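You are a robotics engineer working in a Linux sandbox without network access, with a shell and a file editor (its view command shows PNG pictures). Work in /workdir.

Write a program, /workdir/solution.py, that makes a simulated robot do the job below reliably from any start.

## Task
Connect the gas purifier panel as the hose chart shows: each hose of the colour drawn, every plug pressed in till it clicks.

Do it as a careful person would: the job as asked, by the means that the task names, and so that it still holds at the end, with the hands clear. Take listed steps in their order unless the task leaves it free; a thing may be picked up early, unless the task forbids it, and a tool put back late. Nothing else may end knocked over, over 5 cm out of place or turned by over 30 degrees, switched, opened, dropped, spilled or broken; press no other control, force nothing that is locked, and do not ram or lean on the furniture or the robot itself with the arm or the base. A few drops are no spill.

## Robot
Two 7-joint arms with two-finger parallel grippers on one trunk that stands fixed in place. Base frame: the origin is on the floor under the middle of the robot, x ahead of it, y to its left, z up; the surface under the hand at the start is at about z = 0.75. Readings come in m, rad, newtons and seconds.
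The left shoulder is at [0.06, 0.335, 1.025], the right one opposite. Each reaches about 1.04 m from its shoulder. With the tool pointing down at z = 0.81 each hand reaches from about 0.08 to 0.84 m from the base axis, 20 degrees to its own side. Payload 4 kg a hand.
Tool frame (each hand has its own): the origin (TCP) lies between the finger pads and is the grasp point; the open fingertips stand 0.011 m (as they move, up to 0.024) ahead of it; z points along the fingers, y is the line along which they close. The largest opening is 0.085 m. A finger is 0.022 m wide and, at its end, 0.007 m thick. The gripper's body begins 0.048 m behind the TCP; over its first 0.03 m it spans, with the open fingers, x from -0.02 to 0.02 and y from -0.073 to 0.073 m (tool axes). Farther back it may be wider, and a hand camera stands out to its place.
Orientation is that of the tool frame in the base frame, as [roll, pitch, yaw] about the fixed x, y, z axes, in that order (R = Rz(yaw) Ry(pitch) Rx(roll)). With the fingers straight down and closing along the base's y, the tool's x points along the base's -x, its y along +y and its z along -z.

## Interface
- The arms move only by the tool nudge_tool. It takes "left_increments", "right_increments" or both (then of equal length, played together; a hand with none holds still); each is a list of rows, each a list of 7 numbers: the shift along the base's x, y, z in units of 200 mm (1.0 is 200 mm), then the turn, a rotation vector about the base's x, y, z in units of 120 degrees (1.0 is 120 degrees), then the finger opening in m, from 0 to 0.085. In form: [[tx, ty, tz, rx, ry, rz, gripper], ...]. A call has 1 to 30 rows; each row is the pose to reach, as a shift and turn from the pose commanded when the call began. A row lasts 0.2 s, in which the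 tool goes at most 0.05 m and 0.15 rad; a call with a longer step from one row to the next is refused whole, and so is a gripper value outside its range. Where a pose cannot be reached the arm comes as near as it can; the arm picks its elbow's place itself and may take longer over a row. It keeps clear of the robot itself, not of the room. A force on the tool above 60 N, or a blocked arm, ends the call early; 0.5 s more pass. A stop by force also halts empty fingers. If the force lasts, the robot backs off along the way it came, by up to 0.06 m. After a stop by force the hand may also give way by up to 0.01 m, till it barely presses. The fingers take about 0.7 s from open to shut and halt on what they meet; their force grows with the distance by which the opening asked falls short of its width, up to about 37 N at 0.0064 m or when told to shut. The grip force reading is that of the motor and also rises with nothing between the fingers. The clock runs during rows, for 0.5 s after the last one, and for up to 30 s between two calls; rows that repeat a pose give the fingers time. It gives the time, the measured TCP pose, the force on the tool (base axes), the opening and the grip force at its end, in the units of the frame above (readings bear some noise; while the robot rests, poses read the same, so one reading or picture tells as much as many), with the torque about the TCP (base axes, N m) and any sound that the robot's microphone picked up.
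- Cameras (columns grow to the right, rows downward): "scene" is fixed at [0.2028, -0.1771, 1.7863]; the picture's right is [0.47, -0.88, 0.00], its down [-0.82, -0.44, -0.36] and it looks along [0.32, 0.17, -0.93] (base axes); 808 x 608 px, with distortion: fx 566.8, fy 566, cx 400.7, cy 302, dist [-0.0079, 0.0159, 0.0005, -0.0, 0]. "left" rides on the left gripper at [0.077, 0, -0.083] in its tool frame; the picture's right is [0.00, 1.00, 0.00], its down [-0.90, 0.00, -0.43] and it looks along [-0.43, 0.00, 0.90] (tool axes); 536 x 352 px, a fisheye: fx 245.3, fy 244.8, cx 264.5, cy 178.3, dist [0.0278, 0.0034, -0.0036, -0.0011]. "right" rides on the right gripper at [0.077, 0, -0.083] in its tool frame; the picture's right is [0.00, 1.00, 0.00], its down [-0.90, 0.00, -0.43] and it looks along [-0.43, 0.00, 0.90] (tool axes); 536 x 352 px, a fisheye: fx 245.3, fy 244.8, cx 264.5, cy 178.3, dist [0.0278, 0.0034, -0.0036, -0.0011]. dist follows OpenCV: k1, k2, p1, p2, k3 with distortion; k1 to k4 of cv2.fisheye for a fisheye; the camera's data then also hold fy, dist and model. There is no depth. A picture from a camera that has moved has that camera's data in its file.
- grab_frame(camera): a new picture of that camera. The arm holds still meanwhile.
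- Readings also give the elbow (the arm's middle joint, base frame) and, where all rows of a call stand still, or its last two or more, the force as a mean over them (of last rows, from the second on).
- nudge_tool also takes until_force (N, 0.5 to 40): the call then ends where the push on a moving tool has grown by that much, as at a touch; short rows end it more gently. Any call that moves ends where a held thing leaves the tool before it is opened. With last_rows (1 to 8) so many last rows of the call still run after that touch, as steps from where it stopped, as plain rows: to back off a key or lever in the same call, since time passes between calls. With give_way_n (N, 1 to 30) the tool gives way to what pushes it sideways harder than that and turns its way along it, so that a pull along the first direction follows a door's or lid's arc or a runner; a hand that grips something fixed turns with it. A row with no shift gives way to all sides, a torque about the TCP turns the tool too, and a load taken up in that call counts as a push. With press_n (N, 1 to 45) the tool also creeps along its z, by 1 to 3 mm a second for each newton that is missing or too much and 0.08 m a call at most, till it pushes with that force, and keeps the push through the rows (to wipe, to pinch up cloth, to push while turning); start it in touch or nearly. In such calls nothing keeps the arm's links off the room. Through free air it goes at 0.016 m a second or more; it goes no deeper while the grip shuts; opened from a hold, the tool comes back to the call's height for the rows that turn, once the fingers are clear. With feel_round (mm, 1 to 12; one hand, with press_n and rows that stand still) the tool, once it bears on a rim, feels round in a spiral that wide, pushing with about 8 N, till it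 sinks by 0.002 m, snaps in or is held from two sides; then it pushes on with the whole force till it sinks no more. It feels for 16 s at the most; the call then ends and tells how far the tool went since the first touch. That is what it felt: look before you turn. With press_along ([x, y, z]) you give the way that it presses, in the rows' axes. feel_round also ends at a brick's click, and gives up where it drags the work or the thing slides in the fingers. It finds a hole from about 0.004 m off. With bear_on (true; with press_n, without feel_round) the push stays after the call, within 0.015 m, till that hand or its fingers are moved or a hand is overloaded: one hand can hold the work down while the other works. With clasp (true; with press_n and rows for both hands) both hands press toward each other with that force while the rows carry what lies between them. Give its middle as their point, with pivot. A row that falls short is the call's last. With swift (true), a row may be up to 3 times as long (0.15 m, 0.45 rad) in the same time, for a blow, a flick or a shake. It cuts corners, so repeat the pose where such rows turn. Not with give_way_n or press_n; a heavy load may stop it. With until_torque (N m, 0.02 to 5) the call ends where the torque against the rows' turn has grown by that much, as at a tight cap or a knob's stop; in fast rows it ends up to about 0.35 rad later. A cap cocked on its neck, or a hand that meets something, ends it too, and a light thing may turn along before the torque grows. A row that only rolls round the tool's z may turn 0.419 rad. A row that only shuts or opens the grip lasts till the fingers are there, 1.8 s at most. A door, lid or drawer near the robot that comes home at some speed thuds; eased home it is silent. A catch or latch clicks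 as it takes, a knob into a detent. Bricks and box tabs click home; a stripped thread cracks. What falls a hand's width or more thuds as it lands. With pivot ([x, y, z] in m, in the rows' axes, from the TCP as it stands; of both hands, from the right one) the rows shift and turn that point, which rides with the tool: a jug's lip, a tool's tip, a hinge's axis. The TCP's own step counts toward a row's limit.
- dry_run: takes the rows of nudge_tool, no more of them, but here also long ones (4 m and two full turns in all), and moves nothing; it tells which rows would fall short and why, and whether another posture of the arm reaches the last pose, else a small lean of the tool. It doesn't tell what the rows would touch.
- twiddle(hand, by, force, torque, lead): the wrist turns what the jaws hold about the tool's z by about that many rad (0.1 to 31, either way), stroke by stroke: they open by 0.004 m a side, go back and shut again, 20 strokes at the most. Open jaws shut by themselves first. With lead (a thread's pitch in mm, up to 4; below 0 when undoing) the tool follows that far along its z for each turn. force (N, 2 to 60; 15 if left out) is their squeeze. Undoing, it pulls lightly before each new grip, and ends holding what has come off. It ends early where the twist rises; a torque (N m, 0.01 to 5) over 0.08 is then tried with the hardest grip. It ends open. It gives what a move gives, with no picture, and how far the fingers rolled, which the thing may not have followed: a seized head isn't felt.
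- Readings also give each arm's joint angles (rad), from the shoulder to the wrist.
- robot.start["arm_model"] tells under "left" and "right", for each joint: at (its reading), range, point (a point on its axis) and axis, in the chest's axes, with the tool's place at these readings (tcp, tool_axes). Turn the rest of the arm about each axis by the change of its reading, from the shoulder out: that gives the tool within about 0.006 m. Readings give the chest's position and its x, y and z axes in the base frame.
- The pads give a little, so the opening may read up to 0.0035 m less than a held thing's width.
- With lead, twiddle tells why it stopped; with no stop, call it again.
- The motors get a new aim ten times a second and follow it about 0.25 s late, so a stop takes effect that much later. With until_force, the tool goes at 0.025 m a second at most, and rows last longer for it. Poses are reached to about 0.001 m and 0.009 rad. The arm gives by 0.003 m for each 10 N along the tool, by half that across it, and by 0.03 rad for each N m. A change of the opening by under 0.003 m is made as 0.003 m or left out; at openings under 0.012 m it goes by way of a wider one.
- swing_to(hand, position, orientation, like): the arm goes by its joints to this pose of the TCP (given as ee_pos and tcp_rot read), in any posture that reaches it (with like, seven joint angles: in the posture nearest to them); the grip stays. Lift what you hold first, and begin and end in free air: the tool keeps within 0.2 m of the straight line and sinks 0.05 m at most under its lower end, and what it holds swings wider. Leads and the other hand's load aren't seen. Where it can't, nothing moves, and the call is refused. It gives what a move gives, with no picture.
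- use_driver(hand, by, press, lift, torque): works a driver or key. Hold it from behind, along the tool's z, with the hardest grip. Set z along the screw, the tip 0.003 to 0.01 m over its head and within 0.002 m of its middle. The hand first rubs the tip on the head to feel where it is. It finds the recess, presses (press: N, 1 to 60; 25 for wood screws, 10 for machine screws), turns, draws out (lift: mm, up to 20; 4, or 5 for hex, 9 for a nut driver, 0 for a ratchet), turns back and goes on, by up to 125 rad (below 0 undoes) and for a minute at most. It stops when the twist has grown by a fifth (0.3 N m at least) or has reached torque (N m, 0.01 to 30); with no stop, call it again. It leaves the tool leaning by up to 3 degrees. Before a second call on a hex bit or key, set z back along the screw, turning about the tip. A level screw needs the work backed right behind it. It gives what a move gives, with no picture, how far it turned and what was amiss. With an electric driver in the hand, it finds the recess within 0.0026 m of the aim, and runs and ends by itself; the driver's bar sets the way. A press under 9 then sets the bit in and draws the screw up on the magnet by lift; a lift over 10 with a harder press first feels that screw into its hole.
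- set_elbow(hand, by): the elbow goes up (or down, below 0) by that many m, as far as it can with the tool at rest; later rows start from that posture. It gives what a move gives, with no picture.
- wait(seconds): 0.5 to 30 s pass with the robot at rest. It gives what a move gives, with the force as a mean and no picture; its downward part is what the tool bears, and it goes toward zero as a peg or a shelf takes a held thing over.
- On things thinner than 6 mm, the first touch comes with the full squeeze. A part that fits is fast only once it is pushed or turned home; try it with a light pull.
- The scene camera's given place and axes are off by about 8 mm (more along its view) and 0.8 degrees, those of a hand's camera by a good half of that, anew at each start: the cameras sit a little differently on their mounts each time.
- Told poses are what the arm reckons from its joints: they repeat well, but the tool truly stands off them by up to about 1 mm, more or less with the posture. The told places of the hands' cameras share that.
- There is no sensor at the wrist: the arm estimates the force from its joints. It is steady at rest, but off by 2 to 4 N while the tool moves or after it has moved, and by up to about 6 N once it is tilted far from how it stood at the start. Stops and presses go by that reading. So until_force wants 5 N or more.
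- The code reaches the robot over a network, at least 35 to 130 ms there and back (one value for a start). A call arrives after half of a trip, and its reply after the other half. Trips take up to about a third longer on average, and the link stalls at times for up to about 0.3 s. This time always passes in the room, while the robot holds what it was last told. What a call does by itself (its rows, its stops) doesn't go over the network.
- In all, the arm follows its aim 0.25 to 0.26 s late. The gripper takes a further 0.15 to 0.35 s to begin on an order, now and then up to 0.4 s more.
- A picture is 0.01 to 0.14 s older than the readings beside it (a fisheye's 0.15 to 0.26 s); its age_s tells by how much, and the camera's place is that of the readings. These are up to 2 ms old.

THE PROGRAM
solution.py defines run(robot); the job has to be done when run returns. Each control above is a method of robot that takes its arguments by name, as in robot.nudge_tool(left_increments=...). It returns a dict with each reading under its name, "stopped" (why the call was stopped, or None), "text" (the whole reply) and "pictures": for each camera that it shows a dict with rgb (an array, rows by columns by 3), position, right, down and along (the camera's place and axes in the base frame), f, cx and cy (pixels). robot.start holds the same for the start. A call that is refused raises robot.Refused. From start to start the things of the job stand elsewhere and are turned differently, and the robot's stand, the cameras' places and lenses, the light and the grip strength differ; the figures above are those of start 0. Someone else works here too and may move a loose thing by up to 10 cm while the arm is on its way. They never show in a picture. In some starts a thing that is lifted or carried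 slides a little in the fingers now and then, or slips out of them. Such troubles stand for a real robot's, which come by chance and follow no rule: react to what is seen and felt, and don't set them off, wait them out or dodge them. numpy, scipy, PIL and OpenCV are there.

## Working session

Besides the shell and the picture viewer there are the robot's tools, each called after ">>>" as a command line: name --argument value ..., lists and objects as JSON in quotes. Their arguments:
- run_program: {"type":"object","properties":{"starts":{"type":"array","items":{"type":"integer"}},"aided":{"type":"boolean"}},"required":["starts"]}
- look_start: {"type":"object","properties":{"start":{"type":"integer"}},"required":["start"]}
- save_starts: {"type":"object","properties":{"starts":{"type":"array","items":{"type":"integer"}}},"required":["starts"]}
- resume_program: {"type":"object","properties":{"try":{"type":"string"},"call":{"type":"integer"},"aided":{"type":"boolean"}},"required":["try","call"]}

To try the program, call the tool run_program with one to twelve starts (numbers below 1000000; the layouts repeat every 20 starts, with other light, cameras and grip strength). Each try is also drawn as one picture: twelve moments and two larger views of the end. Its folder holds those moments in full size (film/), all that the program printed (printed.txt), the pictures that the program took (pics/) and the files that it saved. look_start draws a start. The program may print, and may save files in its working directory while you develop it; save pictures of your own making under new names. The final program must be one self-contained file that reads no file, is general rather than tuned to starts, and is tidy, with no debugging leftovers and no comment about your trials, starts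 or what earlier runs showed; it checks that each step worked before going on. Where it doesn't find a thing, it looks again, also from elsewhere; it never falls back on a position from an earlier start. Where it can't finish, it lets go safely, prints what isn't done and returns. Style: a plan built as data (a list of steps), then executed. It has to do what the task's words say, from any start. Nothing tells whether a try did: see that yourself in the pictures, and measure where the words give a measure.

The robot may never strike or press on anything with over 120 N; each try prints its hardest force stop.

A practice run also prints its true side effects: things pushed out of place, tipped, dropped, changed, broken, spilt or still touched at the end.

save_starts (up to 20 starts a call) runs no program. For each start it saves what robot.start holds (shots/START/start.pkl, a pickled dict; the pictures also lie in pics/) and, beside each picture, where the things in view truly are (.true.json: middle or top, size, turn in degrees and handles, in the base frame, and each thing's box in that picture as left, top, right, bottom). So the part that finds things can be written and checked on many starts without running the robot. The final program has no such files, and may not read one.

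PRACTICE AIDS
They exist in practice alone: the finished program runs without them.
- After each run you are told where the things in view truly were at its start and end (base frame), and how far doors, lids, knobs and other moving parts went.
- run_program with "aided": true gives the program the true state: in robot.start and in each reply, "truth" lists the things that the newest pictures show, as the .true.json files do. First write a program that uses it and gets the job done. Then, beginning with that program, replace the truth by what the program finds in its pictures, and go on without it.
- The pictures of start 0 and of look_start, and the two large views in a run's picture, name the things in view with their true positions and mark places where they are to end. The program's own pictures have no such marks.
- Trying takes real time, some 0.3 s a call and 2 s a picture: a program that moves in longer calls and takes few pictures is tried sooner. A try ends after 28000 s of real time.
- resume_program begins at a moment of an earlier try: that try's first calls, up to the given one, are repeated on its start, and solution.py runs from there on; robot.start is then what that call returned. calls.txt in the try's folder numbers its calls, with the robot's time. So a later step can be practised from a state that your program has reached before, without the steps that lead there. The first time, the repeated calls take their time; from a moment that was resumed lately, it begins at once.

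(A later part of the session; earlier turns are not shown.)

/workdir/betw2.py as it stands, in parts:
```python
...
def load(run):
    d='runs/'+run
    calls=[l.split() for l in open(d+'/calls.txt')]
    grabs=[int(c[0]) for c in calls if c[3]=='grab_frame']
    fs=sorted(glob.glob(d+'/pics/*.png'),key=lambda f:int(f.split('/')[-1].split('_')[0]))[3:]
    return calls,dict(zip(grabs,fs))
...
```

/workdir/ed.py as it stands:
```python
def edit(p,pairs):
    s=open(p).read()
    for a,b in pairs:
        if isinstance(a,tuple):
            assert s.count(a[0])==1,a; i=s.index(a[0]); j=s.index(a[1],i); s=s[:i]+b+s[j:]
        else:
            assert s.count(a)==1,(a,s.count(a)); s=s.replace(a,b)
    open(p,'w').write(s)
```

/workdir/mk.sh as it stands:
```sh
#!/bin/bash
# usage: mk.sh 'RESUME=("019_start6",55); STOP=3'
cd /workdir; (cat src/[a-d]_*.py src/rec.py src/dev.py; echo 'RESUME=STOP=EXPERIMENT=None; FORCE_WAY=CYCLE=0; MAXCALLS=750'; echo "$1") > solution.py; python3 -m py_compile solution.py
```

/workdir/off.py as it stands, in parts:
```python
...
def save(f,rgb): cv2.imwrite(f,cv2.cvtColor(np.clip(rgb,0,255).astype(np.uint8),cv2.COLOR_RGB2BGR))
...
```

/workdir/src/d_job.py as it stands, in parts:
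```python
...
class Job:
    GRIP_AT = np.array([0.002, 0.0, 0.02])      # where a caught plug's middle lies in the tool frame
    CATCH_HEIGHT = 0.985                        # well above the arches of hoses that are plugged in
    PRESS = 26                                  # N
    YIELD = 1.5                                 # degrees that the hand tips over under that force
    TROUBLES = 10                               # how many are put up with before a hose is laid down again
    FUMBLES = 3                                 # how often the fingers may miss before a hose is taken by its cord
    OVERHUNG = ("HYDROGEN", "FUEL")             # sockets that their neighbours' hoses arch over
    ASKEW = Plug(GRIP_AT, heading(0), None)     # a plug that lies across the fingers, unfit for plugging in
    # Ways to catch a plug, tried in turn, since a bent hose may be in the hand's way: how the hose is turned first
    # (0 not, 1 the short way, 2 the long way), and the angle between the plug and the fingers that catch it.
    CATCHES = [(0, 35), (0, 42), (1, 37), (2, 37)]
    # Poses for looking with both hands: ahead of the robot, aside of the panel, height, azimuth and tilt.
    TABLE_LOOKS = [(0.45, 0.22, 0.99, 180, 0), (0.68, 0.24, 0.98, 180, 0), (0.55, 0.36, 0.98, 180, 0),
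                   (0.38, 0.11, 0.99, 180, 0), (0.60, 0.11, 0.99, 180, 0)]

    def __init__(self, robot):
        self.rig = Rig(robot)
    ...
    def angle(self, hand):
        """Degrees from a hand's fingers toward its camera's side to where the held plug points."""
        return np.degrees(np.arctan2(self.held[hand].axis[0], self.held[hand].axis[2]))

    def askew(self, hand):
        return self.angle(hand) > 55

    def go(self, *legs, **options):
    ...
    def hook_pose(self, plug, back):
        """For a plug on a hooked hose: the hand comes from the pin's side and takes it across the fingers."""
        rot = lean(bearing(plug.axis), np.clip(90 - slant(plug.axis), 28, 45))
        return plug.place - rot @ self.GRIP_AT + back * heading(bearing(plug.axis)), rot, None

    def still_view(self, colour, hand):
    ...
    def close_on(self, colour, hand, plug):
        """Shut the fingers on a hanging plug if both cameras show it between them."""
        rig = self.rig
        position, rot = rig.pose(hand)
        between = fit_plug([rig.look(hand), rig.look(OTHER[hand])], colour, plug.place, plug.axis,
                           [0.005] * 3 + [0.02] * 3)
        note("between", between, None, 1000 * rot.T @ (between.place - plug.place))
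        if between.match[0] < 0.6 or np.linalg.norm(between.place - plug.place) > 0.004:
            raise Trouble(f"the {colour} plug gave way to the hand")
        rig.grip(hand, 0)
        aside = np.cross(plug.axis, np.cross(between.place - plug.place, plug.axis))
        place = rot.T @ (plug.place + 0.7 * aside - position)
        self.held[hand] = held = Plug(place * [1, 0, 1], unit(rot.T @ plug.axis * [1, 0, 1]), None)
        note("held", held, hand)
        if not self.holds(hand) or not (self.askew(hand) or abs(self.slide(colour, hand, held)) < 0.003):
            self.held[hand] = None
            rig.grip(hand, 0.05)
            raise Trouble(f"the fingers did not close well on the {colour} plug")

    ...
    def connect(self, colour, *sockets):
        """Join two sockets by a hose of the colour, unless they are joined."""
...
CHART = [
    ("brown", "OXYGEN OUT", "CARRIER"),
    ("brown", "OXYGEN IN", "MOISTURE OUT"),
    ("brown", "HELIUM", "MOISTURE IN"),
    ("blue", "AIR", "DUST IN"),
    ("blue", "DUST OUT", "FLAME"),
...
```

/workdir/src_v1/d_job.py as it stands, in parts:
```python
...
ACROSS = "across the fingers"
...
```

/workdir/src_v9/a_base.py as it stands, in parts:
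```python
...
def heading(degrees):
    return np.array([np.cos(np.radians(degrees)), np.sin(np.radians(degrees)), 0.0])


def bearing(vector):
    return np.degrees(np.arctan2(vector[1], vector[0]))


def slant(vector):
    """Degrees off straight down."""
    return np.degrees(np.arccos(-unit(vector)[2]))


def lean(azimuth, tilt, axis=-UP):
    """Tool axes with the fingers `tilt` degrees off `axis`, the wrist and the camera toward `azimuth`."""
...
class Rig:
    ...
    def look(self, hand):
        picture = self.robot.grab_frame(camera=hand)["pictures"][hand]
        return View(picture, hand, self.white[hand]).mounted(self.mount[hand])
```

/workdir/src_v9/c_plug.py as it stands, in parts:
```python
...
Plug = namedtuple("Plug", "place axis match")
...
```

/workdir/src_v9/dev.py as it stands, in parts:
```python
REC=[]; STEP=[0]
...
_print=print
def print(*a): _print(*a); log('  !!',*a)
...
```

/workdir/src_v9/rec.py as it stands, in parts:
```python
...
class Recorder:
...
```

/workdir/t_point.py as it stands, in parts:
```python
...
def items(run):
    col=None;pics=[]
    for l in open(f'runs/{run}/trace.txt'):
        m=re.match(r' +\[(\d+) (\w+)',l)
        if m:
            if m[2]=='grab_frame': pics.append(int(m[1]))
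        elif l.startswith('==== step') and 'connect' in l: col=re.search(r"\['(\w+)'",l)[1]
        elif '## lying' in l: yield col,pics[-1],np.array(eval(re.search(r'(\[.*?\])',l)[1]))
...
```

```bash
cd /workdir && cat > betw5.py <<'E'
import pickle,numpy as np
R=pickle.load(open('v/betw4.pkl','rb'))
def sp(o,k):
    d=(o[k][0]-o['c'][0])*1000; s=o['sight0' if k=='own0' else 'sight']; y=o['R'][:,1]; t=np.cross(y,s); t/=np.linalg.norm(t)
    return np.array([d@s,d@t,d@y])
ok=[o for o in R if o['ok']]
for k in ('both','own','own0'):
    A=np.array([sp(o,k) for o in ok]); print(k,len(A),'pct 2,50,98 (sight,across,y)',np.percentile(A,[2,50,98],axis=0).T.round(1).tolist())
for o in R:
    if not o['ok'] or o['angle']>55:
        print(o['run'][-3:],o['n'],o['hand'][0],'ok ' if o['ok'] else 'REF',o['colour'][:3],round(o['angle']),'2nd' if o['second'] else '   ','both',sp(o,'both').round(1).tolist(),o['both'][2].round(2).tolist(),'own',sp(o,'own').round(1).tolist(),o['own'][2].round(2).tolist(),'own0',sp(o,'own0').round(1).tolist())
E
python3 betw5.py
```

```text
both 265 pct 2,50,98 (sight,across,y) [[-1.4, 0.6, 3.6], [-1.0, -0.1, 0.9], [-0.5, 0.1, 0.8]]
own 265 pct 2,50,98 (sight,across,y) [[-0.7, 2.8, 7.0], [-0.9, 0.0, 1.1], [-0.7, 0.1, 0.8]]
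own0 265 pct 2,50,98 (sight,across,y) [[-1.3, 3.1, 7.2], [-0.5, 0.1, 0.7], [-0.8, 0.0, 0.8]]
201 403 l REF red 32     both [6.6, -2.4, 2.2] [0.98, 1.0] own [8.3, -2.4, 2.2] [0.98] own0 [1.6, -0.3, 0.1]
201 437 r REF red 35 2nd both [25.2, -0.2, -8.1] [0.98, 0.71] own [24.9, -0.2, -8.0] [1.0] own0 [13.5, 0.5, -2.2]
201 452 r REF red 42 2nd both [18.0, 0.6, -4.6] [1.0, 0.81] own [17.0, 0.5, -4.4] [1.0] own0 [2.2, 0.4, -0.3]
202 101 l REF bro 35     both [5.6, -0.9, 2.1] [0.98, 0.98] own [6.8, -0.9, 2.2] [0.98] own0 [3.4, 0.0, 0.3]
202 229 l REF bro 35     both [6.4, -1.9, 2.2] [0.98, 0.9] own [10.3, -1.8, 2.3] [1.0] own0 [6.2, 0.1, 1.0]
202 292 r REF blu 35     both [6.5, -0.8, -0.2] [0.9, 0.88] own [9.4, -0.5, -0.2] [1.0] own0 [3.7, 0.6, -0.1]
203 36 l REF bro 35     both [6.2, 0.5, 1.2] [0.98, 1.0] own [8.6, 0.7, 1.2] [1.0] own0 [1.5, 0.2, -0.1]
204 119 r REF bro 35     both [-4.1, -0.5, -0.1] [0.95, 0.98] own [-2.7, -0.4, -0.1] [0.95] own0 [-0.8, -0.1, 0.1]
207 36 l REF bro 35     both [10.3, -2.2, 4.7] [0.95, 1.0] own [14.1, -2.2, 4.5] [0.98] own0 [9.7, -0.0, 0.5]
207 67 r REF bro 35     both [32.1, -6.3, -4.5] [0.98, 0.71] own [29.8, -6.3, -4.3] [0.98] own0 [2.6, 0.2, -0.2]
207 410 r REF red 35     both [5.8, -0.1, 0.4] [0.98, 0.9] own [7.2, 0.1, 0.4] [0.98] own0 [3.6, 0.2, -0.1]
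214 54 r REF bro 35     both [-10.7, -3.4, 2.9] [0.24, 0.0] own [-10.7, -3.4, 2.9] [0.24] own0 [2.6, 0.3, -0.2]
214 116 l REF bro 35     both [4.5, -0.7, 0.5] [0.93, 1.0] own [5.8, -0.6, 0.6] [0.98] own0 [1.5, -0.2, 0.0]
214 197 r REF bro 35     both [7.1, -1.4, -1.4] [1.0, 1.0] own [7.7, -1.4, -1.4] [1.0] own0 [2.8, 0.1, -0.2]
214 381 l REF blu 90 2nd both [4.6, -0.4, 0.0] [1.0, 0.21] own [5.4, -0.5, 0.0] [1.0] own0 [6.6, -0.2, 1.4]
214 415 l REF blu 90     both [1.0, -0.4, 0.2] [0.86, 0.9] own [7.9, -0.9, 0.5] [1.0] own0 [7.6, -0.6, 0.4]
214 602 l REF red 35     both [4.1, -0.6, -0.6] [0.98, 0.98] own [4.4, -0.6, -0.5] [1.0] own0 [0.6, 0.0, 0.1]
217 363 l REF blu 35     both [12.7, -3.4, 4.3] [0.98, 0.95] own [14.1, -3.3, 4.3] [1.0] own0 [3.4, 0.1, 0.0]
219 184 l REF bro 34     both [15.2, -4.0, 5.0] [0.95, 0.98] own [17.1, -3.9, 5.0] [0.98] own0 [6.5, 0.3, 0.3]
219 215 r REF bro 35     both [6.2, -1.5, -2.4] [0.93, 0.95] own [10.2, -1.3, -2.6] [0.95] own0 [0.9, -0.0, -0.2]
219 362 l REF blu 35 2nd both [7.2, -1.5, 1.1] [1.0, 0.0] own [7.2, -1.5, 1.1] [1.0] own0 [3.2, -0.0, 0.1]
219 421 r REF blu 96     both [0.8, -0.1, -0.4] [1.0, 0.86] own [4.9, -0.3, -0.5] [1.0] own0 [8.9, -0.3, -0.4]
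219 606 r REF red 34     both [4.1, -1.0, -4.0] [0.88, 0.95] own [8.6, -0.7, -4.2] [0.98] own0 [4.5, 0.3, -0.7]
205 36 l REF bro 35     both [6.8, -2.2, 2.2] [0.98, 1.0] own [9.8, -2.2, 2.4] [1.0] own0 [5.3, -0.0, 0.3]
205 69 r REF bro 35 2nd both [21.9, -3.8, -7.1] [0.93, 0.17] own [23.7, -3.6, -7.1] [1.0] own0 [10.0, 0.7, -1.3]
205 82 r REF bro 42     both [4.4, -0.7, -0.9] [0.83, 0.86] own [4.2, -0.5, -0.9] [0.86] own0 [1.2, 0.1, -0.1]
205 150 l REF bro 35     both [6.6, -2.5, 2.4] [0.95, 1.0] own [9.1, -2.4, 2.5] [0.95] own0 [5.4, -0.1, 0.3]
205 181 r REF bro 35     both [28.3, -7.0, -6.9] [0.98, 0.14] own [30.3, -7.0, -7.0] [0.98] own0 [7.5, 0.7, -0.9]
205 194 r REF bro 42     both [6.7, -2.7, -2.9] [0.95, 0.81] own [5.2, -2.7, -2.7] [0.98] own0 [0.2, 0.2, 0.0]
205 388 r REF blu 90 2nd both [8.2, -0.3, 1.8] [0.98, 0.19] own [7.9, -0.3, 1.8] [0.98] own0 [7.3, -0.1, -1.0]
205 411 r REF blu 90 2nd both [9.3, -0.6, 1.0] [1.0, 0.26] own [8.6, -0.6, 1.0] [0.98] own0 [7.4, -0.2, -1.4]
205 435 r REF blu 90 2nd both [10.3, -0.6, 2.2] [0.98, 0.24] own [9.4, -0.6, 2.2] [0.98] own0 [8.1, 0.2, -1.7]
205 465 r REF blu 90     both [9.7, -0.7, 2.5] [1.0, 0.21] own [10.3, -0.7, 2.5] [1.0] own0 [9.6, -0.3, 0.3]
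205 497 r REF blu 90 2nd both [9.3, -0.9, 0.9] [1.0, 0.02] own [9.1, -0.8, 0.9] [1.0] own0 [8.8, -0.4, -0.1]
205 520 r REF blu 90 2nd both [9.0, -0.3, 1.5] [0.98, 0.21] own [9.3, -0.3, 1.6] [0.98] own0 [7.4, -0.1, -1.4]
205 544 r REF blu 90 2nd both [8.8, -0.3, 1.4] [0.98, 0.26] own [8.7, -0.3, 1.4] [0.98] own0 [7.5, -0.0, -1.5]
205 568 r REF blu 90 2nd both [7.6, 0.1, 0.9] [1.0, 0.33] own [7.8, 0.1, 0.9] [1.0] own0 [8.2, -0.3, -1.7]
205 592 r REF blu 90 2nd both [8.1, 0.1, 1.3] [0.95, 0.29] own [8.2, 0.0, 1.3] [0.98] own0 [7.4, -0.3, -1.4]
205 635 r REF blu 35     both [22.9, -4.8, -6.2] [0.69, 0.31] own [30.4, -5.7, -6.7] [1.0] own0 [3.4, 0.3, -0.3]
205 650 r REF blu 42 2nd both [17.6, -1.9, -3.6] [0.95, 0.52] own [18.3, -1.8, -3.5] [0.95] own0 [2.3, 0.1, -0.3]
205 742 r REF blu 90     both [12.7, -1.8, -0.2] [1.0, 0.43] own [13.3, -1.8, -0.1] [1.0] own0 [8.1, -0.6, -0.5]
205 776 r REF blu 90     both [12.2, -2.3, -1.7] [1.0, 0.43] own [13.0, -2.4, -1.6] [1.0] own0 [8.1, -0.5, -0.7]
205 810 r REF blu 90     both [13.3, -2.4, -0.1] [1.0, 0.45] own [13.7, -2.5, -0.1] [1.0] own0 [6.4, -0.2, -0.1]
205 845 r REF blu 90     both [12.9, -1.8, 0.1] [1.0, 0.43] own [13.6, -1.9, 0.1] [1.0] own0 [6.4, -0.1, -0.0]
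205 906 r REF blu 90     both [14.9, -3.7, -0.4] [1.0, 0.45] own [15.5, -3.8, -0.3] [1.0] own0 [7.5, -0.2, -0.1]
205 941 r REF blu 90     both [11.9, -2.1, -0.3] [1.0, 0.45] own [12.2, -2.1, -0.2] [1.0] own0 [7.1, -0.4, -0.1]
205 982 r REF blu 90     both [13.5, -1.6, -1.0] [1.0, 0.45] own [14.1, -1.7, -0.9] [1.0] own0 [8.7, -0.0, -0.1]
205 1017 r REF blu 90     both [11.4, -1.4, 0.8] [0.98, 0.45] own [11.9, -1.5, 0.9] [0.98] own0 [7.7, -0.3, -0.7]
205 1052 r REF blu 88     both [13.3, -1.3, -0.5] [1.0, 0.43] own [14.4, -1.5, -0.4] [1.0] own0 [8.9, -0.0, -0.9]
205 1091 r REF blu 35     both [-1.6, -1.1, 0.3] [0.14, 0.07] own [19.6, -5.4, 2.0] [0.29] own0 [1.7, -0.1, -0.1]
205 1127 r REF blu 90 2nd both [18.6, -4.4, -1.8] [1.0, 0.43] own [19.9, -4.7, -1.7] [1.0] own0 [8.3, -0.6, -0.9]
205 1207 r REF blu 90 2nd both [17.6, -4.2, -2.4] [0.93, 0.45] own [18.6, -4.4, -2.4] [1.0] own0 [7.1, -0.4, -1.1]
205 1250 r REF blu 95 2nd both [18.9, -2.0, -2.4] [0.21, 0.29] own [5.4, -0.3, -2.0] [0.17] own0 [3.6, -0.1, 0.5]
205 1286 r REF blu 91 2nd both [18.6, -5.6, -3.0] [1.0, 0.52] own [20.2, -5.9, -2.9] [1.0] own0 [7.1, -0.2, -1.2]
205 1322 r REF blu 90 2nd both [16.6, -6.2, -3.3] [0.86, 0.36] own [21.7, -7.2, -3.3] [1.0] own0 [6.8, -0.1, -1.2]
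205 1358 r REF blu 89 2nd both [16.2, -5.3, -2.4] [0.86, 0.38] own [19.7, -5.9, -2.5] [1.0] own0 [7.6, -0.1, -1.0]
205 1394 r REF blu 90 2nd both [15.8, -5.8, -3.0] [0.86, 0.43] own [18.4, -6.3, -3.0] [1.0] own0 [7.2, -0.2, -1.2]
205 1483 r REF red 35     both [4.0, -0.5, -0.3] [1.0, 0.81] own [5.0, -0.3, -0.2] [1.0] own0 [1.5, 0.2, 0.1]
205 1614 r REF blu 90 2nd both [5.7, 0.1, -0.1] [1.0, 0.55] own [6.1, 0.1, 0.0] [1.0] own0 [8.8, -0.6, -0.4]
205 1650 r REF blu 90 2nd both [5.7, -0.2, 0.1] [1.0, 0.6] own [6.4, -0.3, 0.1] [1.0] own0 [8.3, -0.9, -0.2]
205 1686 r REF blu 90 2nd both [5.8, -0.2, -0.1] [0.98, 0.6] own [6.7, -0.3, -0.0] [0.98] own0 [7.2, -0.1, -0.6]
205 1722 r REF blu 90 2nd both [5.9, -1.1, -0.0] [1.0, 0.57] own [6.9, -1.1, 0.1] [1.0] own0 [8.4, -0.4, -0.1]
205 1761 l REF blu 90     both [1.7, -0.4, 0.5] [0.98, 0.93] own [4.5, -0.4, 0.4] [1.0] own0 [6.3, -0.4, -0.1]
206 101 r REF bro 35     both [9.0, -1.5, -2.3] [0.86, 1.0] own [12.6, -1.3, -2.3] [0.95] own0 [6.3, 0.4, -0.1]
206 132 l REF bro 36     both [21.4, -2.2, 6.1] [0.76, 0.31] own [29.6, -3.1, 6.5] [0.98] own0 [6.9, 0.7, 0.6]
206 145 l REF bro 39     both [22.0, -1.5, 4.7] [1.0, 0.76] own [20.4, -1.5, 4.6] [1.0] own0 [3.6, 0.2, 0.2]
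209 486 r REF red 35     both [8.5, -2.7, -3.2] [0.93, 1.0] own [12.1, -2.6, -3.5] [1.0] own0 [4.0, -0.0, -0.4]
209 520 l REF red 37 2nd both [26.7, -4.2, 6.6] [1.0, 0.74] own [22.0, -4.1, 6.3] [1.0] own0 [3.5, 0.3, 0.5]
209 535 l REF red 46 2nd both [13.6, -0.1, 5.1] [1.0, 0.69] own [9.9, -0.2, 4.8] [1.0] own0 [4.0, 0.6, 0.6]
211 109 l REF bro 36     both [4.2, -0.0, 0.8] [0.98, 1.0] own [3.7, 0.0, 0.7] [1.0] own0 [1.9, 0.1, 0.1]
211 188 r REF bro 36     both [4.3, -0.7, -1.1] [0.88, 0.98] own [6.6, -0.6, -1.1] [0.93] own0 [0.6, -0.2, -0.1]
211 221 l REF bro 35 2nd both [14.3, 0.3, 5.9] [0.52, 0.0] own [14.3, 0.3, 5.9] [0.5] own0 [6.4, 0.7, 0.6]
211 234 l REF bro 42     both [16.3, -0.7, 5.4] [0.95, 1.0] own [15.0, -0.6, 5.3] [0.98] own0 [4.1, 0.2, 0.4]
211 528 l REF red 35 2nd both [31.6, -4.5, -0.8] [0.9, 0.26] own [35.0, -4.4, -0.8] [0.98] own0 [5.3, -0.0, 0.2]
211 541 l REF red 42     both [15.6, -1.8, 0.8] [1.0, 0.21] own [16.4, -1.8, 0.8] [1.0] own0 [-0.7, 0.1, 0.0]
212 465 r REF red 35     both [14.3, -6.0, -4.2] [0.98, 1.0] own [14.9, -5.9, -4.2] [1.0] own0 [1.1, 0.1, 0.0]
213 248 r REF blu 35     both [7.8, -1.4, -1.9] [0.98, 1.0] own [9.5, -1.3, -1.9] [0.98] own0 [4.5, -0.2, -0.1]
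213 325 l REF blu 35     both [6.4, -1.0, 0.5] [1.0, 1.0] own [5.4, -1.0, 0.4] [1.0] own0 [1.3, -0.1, 0.0]
213 356 r REF blu 36     both [25.2, -8.1, -3.5] [0.88, 0.1] own [29.3, -8.2, -3.7] [1.0] own0 [5.2, 0.1, -0.6]
213 433 r REF red 35     both [4.8, -0.1, 0.3] [0.98, 1.0] own [5.8, 0.1, 0.3] [1.0] own0 [5.2, 0.3, -0.6]
213 493 r REF red 35     both [9.1, -2.9, -1.4] [1.0, 0.9] own [11.0, -2.7, -1.4] [1.0] own0 [3.5, 0.2, -0.1]
216 194 r REF bro 35     both [7.9, -4.1, -0.4] [0.81, 0.95] own [11.8, -3.8, -0.3] [0.93] own0 [0.2, -0.0, 0.0]
216 343 l REF blu 35     both [5.7, -0.9, 0.8] [0.95, 1.0] own [7.6, -0.8, 0.8] [0.98] own0 [0.3, -0.1, -0.1]
218 101 l REF bro 35     both [8.5, -1.1, 2.7] [0.95, 1.0] own [10.7, -1.1, 2.7] [0.98] own0 [3.1, -0.1, 0.2]
218 132 r REF bro 35     both [9.3, 1.6, -0.9] [0.36, 0.0] own [8.5, 1.6, -0.9] [0.36] own0 [3.9, 0.6, -0.2]
218 194 r REF bro 35     both [4.1, -1.4, -0.7] [0.95, 0.95] own [3.8, -1.3, -0.6] [0.98] own0 [4.3, 0.5, -0.0]
218 225 l REF bro 35     both [7.5, -0.7, 3.0] [0.64, 0.17] own [22.7, 0.7, 3.2] [0.98] own0 [4.1, -0.1, 0.3]
218 355 l REF blu 35     both [6.0, -0.1, 1.4] [0.95, 0.74] own [8.2, 0.1, 1.4] [1.0] own0 [2.7, 0.0, 0.1]
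```

```bash
cd /workdir && python3 - <<'E'
import pickle,numpy as np
from PIL import Image,ImageDraw
R=[o for o in pickle.load(open('v/betw4.pkl','rb')) if o['run'].endswith('205') and o['n'] in (742,1127,1322)]
M=Image.new('RGB',(536*3,352*len(R)))
for r,o in enumerate(R):
    print(o['n'],o['c'][0].round(3),o['c'][1].round(2),'slant',np.degrees(np.arccos(-o['c'][1][2])).round(),'tool z',o['R'][:,2].round(2))
    for c,k in enumerate((0,3,4)):
        f=o['files'][k]; im=Image.open(f).convert('RGB').point(lambda v:min(255,v*1.35)); ImageDraw.Draw(im).text((4,4),f.split('/')[-1],fill='yellow'); M.paste(im,(536*c,352*r))
M.save('v/m.png')
E
```

```text
742 [0.442 0.01  0.973] [-0.36 -0.7  -0.62] slant 52.0 tool z [ 0.28  0.55 -0.79]
1127 [0.44  0.009 0.974] [-0.4  -0.71 -0.58] slant 54.0 tool z [ 0.29  0.51 -0.81]
1322 [0.44  0.008 0.974] [-0.41 -0.72 -0.56] slant 56.0 tool z [ 0.27  0.48 -0.83]
```

View /workdir/v/m.png

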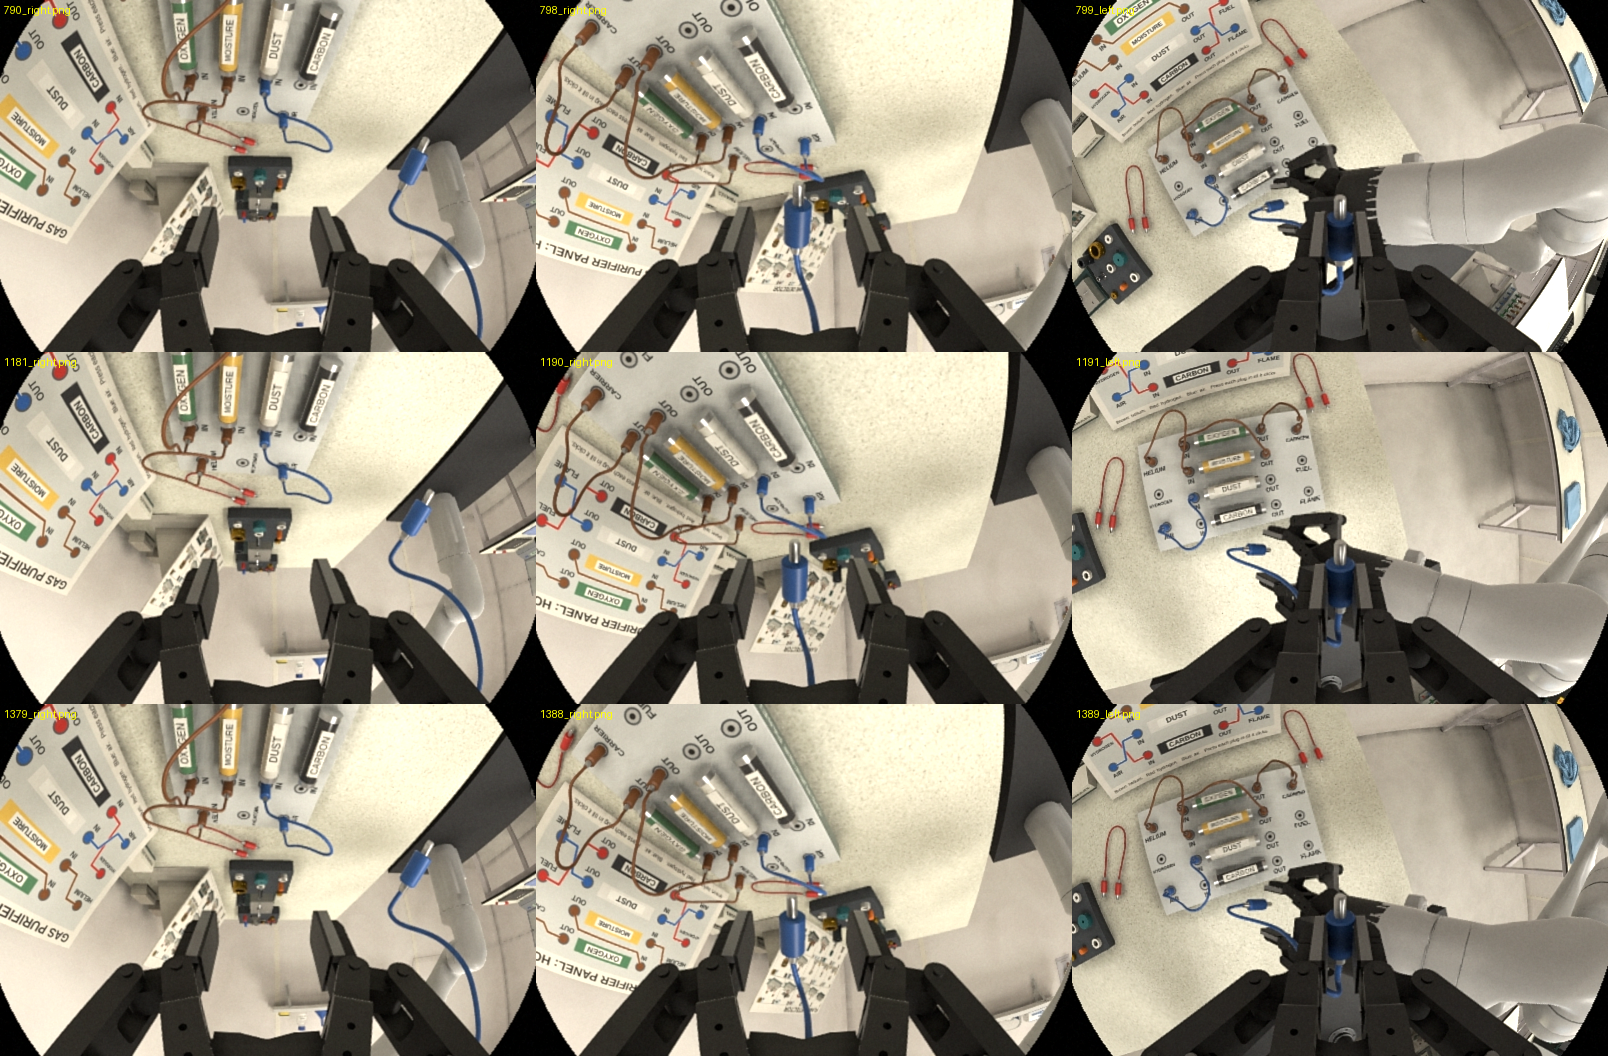

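```bash
cd /workdir && PYTHONPATH=. python3 - <<'E'
from ed import edit
edit('src/d_job.py',[
("""        rot = lean(bearing(plug.axis), np.clip(90 - slant(plug.axis), 28, 45))
        return plug.place - rot @ self.GRIP_AT + back * heading(bearing(plug.axis)), rot, None
""","""        rot = lean(bearing(plug.axis), np.clip(100 - slant(plug.axis), 28, 45))
        return plug.place - 0.015 * rot[:, 2] + back * heading(bearing(plug.axis)), rot, None
"""),
("""        if between.match[0] < 0.6 or np.linalg.norm(between.place - plug.place) > 0.004:
""","""        # A plug that is taken across the fingers, only to straighten its hose, need not sit exactly.
        within = 0.02 if plug.axis @ rot[:, 2] < np.cos(np.radians(self.ACROSS)) else 0.004
        if between.match[0] < 0.6 or np.linalg.norm(between.place - plug.place) > within:
"""),
("        return self.angle(hand) > 55\n","        return self.angle(hand) > self.ACROSS\n"),
("    ASKEW = Plug(GRIP_AT, heading(0), None)     # a plug that lies across the fingers, unfit for plugging in\n",
"""    ACROSS = 55                                 # degrees off the fingers, over which a plug cannot be plugged in
    ASKEW = Plug(GRIP_AT, heading(0), None)     # such a plug
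"""),
])
E
ls runs/046_start105/state_* | head -3; python3 - <<'E'
import pickle,glob
f=sorted(glob.glob('/workdir/runs/046_start105/state_*.pkl'))[3]; s,d=pickle.load(open(f,'rb')); print(s,{k:(v if k!='rig' else {a:(b if a!='arms' else '..') for a,b in v.items()}) for k,v in d.items()})
E
sed -n '386,392p;740,746p;1125,1131p' runs/052_start205/calls.txt | tr '\n' ';'
```

```text
runs/046_start105/state_105.pkl
runs/046_start105/state_108.pkl
runs/046_start105/state_123.pkl
4 {'rig': {'robot': None, 'arms': '..', 'opening': {'left': 0.028, 'right': 0}, 'mount': {'left': array([-8.39708862e-05,  2.80717856e-03,  8.73532306e-04, -3.26992677e-03,
        8.04727178e-03, -3.23102479e-04]), 'right': array([ 0.00035523,  0.0003243 ,  0.01436042,  0.00126323, -0.00237155,
       -0.00642421])}, 'white': {'left': array([1.0357217, 1.       , 0.9410247], dtype=float32), 'right': array([1.0659461 , 1.        , 0.92532027], dtype=float32)}}, 'panel': array([ 0.57085462,  0.02567381,  0.78885045, -0.09565822]), 'station': array([0.43     , 0.0128369, 0.985    ]), 'lying': {'brown': [('PLUG', array([0.38843038, 0.16116744, 0.75748978]), array([-9.75386210e-01,  2.20502721e-01,  5.39770638e-04]), array([1.])), ('PLUG', array([0.38031008, 0.12200851, 0.75746984]), array([-0.98477261,  0.17384   ,  0.00160178]), array([1.]))], 'red': [('PLUG', array([ 0.68738857, -0.228141  ,  0.75746667]), array([-0.99985261, -0.01708203, -0.00172355]), array([1.])), ('PLUG', array([0.57776078, 0.31454972, 0.75751153]), array([-8.28420992e-01,  5.60105892e-01,  2.24259414e-04]), array([1.])), ('PLUG', array([0.59996892, 0.34752983, 0.7575098 ]), array([-8.37510631e-01,  5.46420493e-01,  7.66939308e-04]), array([1.])), ('PLUG', array([ 0.68587122, -0.18865749,  0.75747246]), array([-0.99973488, -0.022998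  , -0.00111935]), array([1.]))], 'blue': [('PLUG', array([0.69670247, 0.30757714, 0.75744398]), array([-0.96921371,  0.24621606, -0.00155876]), array([1.])), ('PLUG', array([ 0.39337146, -0.10680848,  0.75743932]), array([-0.87019785,  0.49269352,  0.00296501]), array([1.])), ('PLUG', array([ 0.3731713 , -0.14078694,  0.75744452]), array([-0.85658339,  0.51600217,  0.00257887]), array([1.])), ('PLUG', array([0.68743113, 0.2689642 , 0.75744511]), array([-0.97295647,  0.23098393, -0.00146011]), array([0.9047619]))]}, 'held': {'left': None, 'right': ('PLUG', array([0.00126729, 0.        , 0.02006134]), array([0.57454785, 0.        , 0.81847099]), None)}, 'seated': {'OXYGEN OUT': 'brown', 'CARRIER': 'brown', 'OXYGEN IN': 'brown'}, 'fumbled': 0, 'missed': 0, 'laid_at': array([0., 0.])}
386 689.6 s grab_frame;387 691.4 s nudge_tool;388 691.5 s grab_frame;389 691.5 s grab_frame;390 693.1 s nudge_tool;391 695.6 s nudge_tool;392 699.0 s nudge_tool;740 1300.6 s grab_frame;741 1302.3 s nudge_tool;742 1302.3 s grab_frame;743 1302.4 s grab_frame;744 1303.8 s nudge_tool;745 1309.5 s nudge_tool;746 1314.0 s wait;1125 1937.7 s grab_frame;1126 1939.4 s nudge_tool;1127 1939.5 s grab_frame;1128 1939.5 s grab_frame;1129 1941.7 s nudge_tool;1130 1946.2 s nudge_tool;1131 1950.8 s wait;
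```

>>> save_starts --starts '[205]'

```text
shots/205: start.pkl, pics/000_scene.true.json, pics/000_right.true.json, pics/000_left.true.json
```

```bash
cd /workdir && cat > ex_hook.py <<'E'
def run(robot):
    rec=Recorder(robot); rec.base=0
    rec.start=dict(robot.start,arm_model=pickle.load(open('/workdir/shots/205/start.pkl','rb'))['arm_model'])
    job=Job(rec); REC[:]=[rec,job]; rig=job.rig
    job.panel,rig.mount,rig.white=pickle.load(open('/workdir/runs/052_start205/cal2.pkl','rb'))
    job.station=np.array([0.43,0.5*job.panel[1],job.CATCH_HEIGHT]); rig.opening['left']=0
    first=robot.start['t']<1000
    job.seated={s:c for c,*ss in CHART[:3 if first else 4] for s in ss}
    a=np.radians(35); job.held['left']=Plug(job.GRIP_AT,np.array([np.sin(a),0,np.cos(a)]),None) if first else job.ASKEW
    job.TROUBLES=5
    job.connect(*CHART[3 if first else 4])
    rig.look('left'); rig.look('right'); _print('seated',list(job.seated))
E
./mk.sh "$(cat ex_hook.py)"
```

```text
(no output)
```

>>> resume_program --try "052_start205" --call 390 --aided true

```text
start 205: the program ran to its end; ended at 826 s after 76 calls; force stops 0; side effects: none; picture: runs/054_start205/film.png
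truly, at the start (base frame, m): brown gas hose middle [0.464, 0.126, 0.753]; brown hose plug middle [0.386, 0.162, 0.757], turned -101.0 degrees; brown hose plug middle [0.378, 0.123, 0.757], turned -102.0 degrees; brown gas hose middle [0.64, -0.291, 0.753]; brown hose plug middle [0.563, -0.253, 0.757], turned -102.0 degrees; brown hose plug middle [0.554, -0.293, 0.757], turned -103.0 degrees; brown gas hose middle [0.789, -0.285, 0.753]; brown hose plug middle [0.705, -0.267, 0.757], turned -89.0 degrees; brown hose plug middle [0.706, -0.307, 0.757], turned -89.0 degrees; red gas hose middle [0.656, 0.286, 0.753]; red hose plug middle [0.598, 0.349, 0.757], turned -124.0 degrees; red hose plug middle [0.576, 0.315, 0.757], turned -124.0 degrees; red gas hose middle [0.768, -0.206, 0.753]; red hose plug middle [0.685, -0.188, 0.757], turned -88.0 degrees; red hose plug middle [0.686, -0.228, 0.757], turned -88.0 degrees; blue gas hose middle [0.771, 0.286, 0.753]
truly, at the end (base frame, m): brown gas hose middle [0.662, 0.11, 0.849]; brown hose plug middle [0.651, 0.169, 0.801], turned 150.0 degrees; brown hose plug middle [0.604, 0.101, 0.801], turned -79.0 degrees; brown gas hose middle [0.631, 0.013, 0.868]; brown hose plug middle [0.589, -0.054, 0.801], turned 105.0 degrees; brown hose plug middle [0.656, 0.096, 0.801], turned 173.0 degrees; brown gas hose middle [0.634, -0.096, 0.878]; brown hose plug middle [0.622, -0.13, 0.801], turned -124.0 degrees; brown hose plug middle [0.641, -0.059, 0.801], turned -141.0 degrees; red gas hose middle [0.658, 0.29, 0.753]; red hose plug middle [0.596, 0.35, 0.758], turned -121.0 degrees; red hose plug middle [0.576, 0.315, 0.758], turned -122.0 degrees; red gas hose middle [0.768, -0.206, 0.753]; red hose plug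 middle [0.685, -0.188, 0.757], turned -88.0 degrees; red hose plug middle [0.686, -0.228, 0.757], turned -88.0 degrees; blue gas hose middle [0.508, 0.138, 0.826]
seated ['OXYGEN OUT', 'CARRIER', 'OXYGEN IN', 'MOISTURE OUT', 'HELIUM', 'MOISTURE IN', 'DUST IN', 'AIR']
```

>>> resume_program --try "052_start205" --call 1129 --aided true

```text
start 205: the program ran to its end; ended at 2203 s after 153 calls; force stops 0; side effects: none; picture: runs/055_start205/film.png
truly, at the start (base frame, m): brown gas hose middle [0.464, 0.126, 0.753]; brown hose plug middle [0.386, 0.162, 0.757], turned -101.0 degrees; brown hose plug middle [0.378, 0.123, 0.757], turned -102.0 degrees; brown gas hose middle [0.64, -0.291, 0.753]; brown hose plug middle [0.563, -0.253, 0.757], turned -102.0 degrees; brown hose plug middle [0.554, -0.293, 0.757], turned -103.0 degrees; brown gas hose middle [0.789, -0.285, 0.753]; brown hose plug middle [0.705, -0.267, 0.757], turned -89.0 degrees; brown hose plug middle [0.706, -0.307, 0.757], turned -89.0 degrees; red gas hose middle [0.656, 0.286, 0.753]; red hose plug middle [0.598, 0.349, 0.757], turned -124.0 degrees; red hose plug middle [0.576, 0.315, 0.757], turned -124.0 degrees; red gas hose middle [0.768, -0.206, 0.753]; red hose plug middle [0.685, -0.188, 0.757], turned -88.0 degrees; red hose plug middle [0.686, -0.228, 0.757], turned -88.0 degrees; blue gas hose middle [0.771, 0.286, 0.753]
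truly, at the end (base frame, m): brown gas hose middle [0.662, 0.11, 0.849]; brown hose plug middle [0.651, 0.169, 0.801], turned 150.0 degrees; brown hose plug middle [0.604, 0.101, 0.801], turned -79.0 degrees; brown gas hose middle [0.631, 0.012, 0.868]; brown hose plug middle [0.589, -0.054, 0.801], turned 104.0 degrees; brown hose plug middle [0.656, 0.096, 0.801], turned 172.0 degrees; brown gas hose middle [0.633, -0.096, 0.878]; brown hose plug middle [0.622, -0.13, 0.801], turned -123.0 degrees; brown hose plug middle [0.641, -0.059, 0.801], turned -141.0 degrees; red gas hose middle [0.658, 0.29, 0.753]; red hose plug middle [0.596, 0.35, 0.758], turned -121.0 degrees; red hose plug middle [0.576, 0.315, 0.758], turned -122.0 degrees; red gas hose middle [0.768, -0.206, 0.753]; red hose plug middle [0.685, -0.188, 0.757], turned -88.0 degrees; red hose plug middle [0.686, -0.228, 0.757], turned -88.0 degrees; blue gas hose middle [0.498, -0.094, 0.823]
seated ['OXYGEN OUT', 'CARRIER', 'OXYGEN IN', 'MOISTURE OUT', 'HELIUM', 'MOISTURE IN', 'AIR', 'DUST IN', 'DUST OUT', 'FLAME']
```

```bash
cd /workdir && for r in 054 055; do echo == $r; grep -E '##|!!' runs/${r}_start205/trace.txt | grep -v "still" | cut -c1-170; done
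```

```text
== 054
  ## roll left -2.6 -0.1
  ## hanging0 [0.406, 0.012, 1.012] tilt 48.5 [0.74, 0.93]   73 0.0
  ## roll left -0.3 -3.0
  ## hanging0 [0.429, 0.004, 0.971] tilt 43.4 [1.0, 1.0]   -117 2.7
  ## hanging2 [0.43, 0.002, 0.971] tilt 52.1 [1.0, 0.95, 0.93]  
  ## between [0.432, 0.009, 0.97] tilt 50.9 [1.0, 0.31]   [-3.9, 0.4, 5.4]
  ## held [0.431, 0.004, 0.968] tilt 52.1 None inhand [-0.1, 0.0, 18.3] 97.1 
  ## roll left -2.6 0.3
  ## taut [1.1, -3.1, -0.8] [0.8, 1.2, -2.3] 0.29550710651353207
  ## hanging [0.429, 0.005, 0.991] tilt 12.7 [0.9, 0.71]  
  ## hanging2 [0.423, 0.011, 0.988] tilt 9.8 [0.93, 0.64, 0.93]  
  ## between [0.423, 0.014, 0.988] tilt 9.9 [0.86, 0.79]   [-1.6, 0.6, 2.3]
  ## held [0.424, 0.013, 0.988] tilt 9.7 None inhand [0.8, 0.0, 21.4] 41.9 
  ## slide [0.424, 0.013, 0.988] tilt 9.7 None inhand [0.8, 0.0, 21.4] 41.9  slide 1.1 far 6.3 match 0.98
  ## slide [0.553, 0.106, 0.828] tilt 1.4 None inhand [0.8, 0.0, 21.4] 41.9  slide 1.1 far 4.9 match 0.95
  ## pressed 11.4 snap
  ## pressed-after -0.6 11.9
  ## slide [0.52, 0.181, 0.829] tilt 1.7 None inhand [2.0, 0.0, 20.0] 35.0  slide -0.9 far 6.5 match 0.90
  ## pressed 14.2 snap
  ## pressed-after 2.2 10.4
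== 055
  ## roll left 2.0 -1.0
  ## follow [ 0.57        0.026       0.79       -0.08726646] 0.7175373 [ 0.57071707  0.02595449  0.79       -0.09649076] [ 0.57139566  0.02641937  0.78936256 -0.09712968
  ## lying [0.375, 0.108, 0.757] tilt 90.0 [0.93]   105 105
  ## lifted 0.0 None
  ## hanging0 [0.425, 0.014, 0.984] tilt 49.9 [1.0, 0.71]   89 0.0
  ## roll left 0.0 -2.9
  ## hanging0 [0.435, -0.003, 0.964] tilt 73.1 [1.0, 1.0]   -77 2.6
  ## hanging0 [0.437, 0.016, 0.993] tilt 49.7 [0.86, 0.95]   -153 1.9
  ## hanging2 [0.437, 0.016, 0.993] tilt 52.2 [0.86, 0.74, 0.76]  
  ## between [0.439, 0.018, 0.992] tilt 54.6 [0.9, 0.83]   [-1.9, -0.1, 2.4]
  ## held [0.437, 0.017, 0.992] tilt 52.2 None inhand [-0.6, -0.0, 16.5] 97.3 
  ## roll left -2.0 0.4
  ## taut [1.4, -3.0, -0.2] [1.0, 0.9, -1.5] 0.30505795613332876
  ## hanging [0.426, 0.014, 1.006] tilt 18.6 [0.98, 0.83]  
  ## hanging2 [0.426, 0.014, 1.007] tilt 17.4 [0.88, 0.88, 0.95]  
  ## between [0.427, 0.015, 1.007] tilt 16.9 [0.98, 0.88]   [-1.1, 0.0, 1.1]
  ## held [0.427, 0.014, 1.007] tilt 17.4 None inhand [0.8, 0.0, 20.3] 41.6 
  ## slide [0.427, 0.014, 1.007] tilt 17.4 None inhand [0.8, 0.0, 20.3] 41.6  slide 0.2 far 2.5 match 0.98
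  ## hanging [0.398, 0.007, 0.999] tilt 14.2 [1.0, 0.95]  
  ## hanging2 [0.399, 0.008, 1.0] tilt 14.4 [1.0, 0.6, 0.95]  
  ## between [0.399, 0.007, 1.0] tilt 13.2 [0.88, 0.64]   [-0.3, -0.2, -0.0]
  ## held [0.399, 0.007, 1.0] tilt 14.4 None inhand [1.5, 0.0, 20.6] 34.9 
  ## slide [0.399, 0.007, 1.0] tilt 14.4 None inhand [1.5, 0.0, 20.6] 34.9  slide 0.2 far 5.6 match 0.98
  ## slide [0.538, -0.049, 0.829] tilt 1.6 None inhand [1.5, 0.0, 20.6] 34.9  slide -0.3 far 9.2 match 0.90
  ## pressed 0.3 None
  ## slide [0.499, -0.044, 0.828] tilt 1.4 None inhand [1.5, 0.0, 20.6] 34.9  slide -1.2 far 9.6 match 0.93
  ## pressed 12.4 snap
  ## pressed-after 0.4 12.5
  ## slide [0.491, -0.116, 0.829] tilt 1.5 None inhand [0.8, 0.0, 20.3] 41.6  slide 0.2 far 2.2 match 0.90
  ## pressed 5.7 None
  ## pressed 9.2 None
  ## pressed 8.6 None
  ## pressed 12.1 None
  ## pressed 13.7 None
  ## slide [0.477, -0.153, 0.829] tilt 1.4 None inhand [0.8, 0.0, 20.3] 41.6  slide -1.4 far 1.2 match 0.88
  ## pressed 11.4 None
  ## pressed 11.2 None
  ## pressed 10.8 None
  ## pressed 13.3 None
  ## pressed 14.4 None
  ## slide [0.474, -0.163, 0.829] tilt 1.4 None inhand [0.8, 0.0, 20.3] 41.6  slide -2.1 far 2.0 match 0.90
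  ## pressed 12.6 snap
  ## pressed-after 0.6 12.6
```

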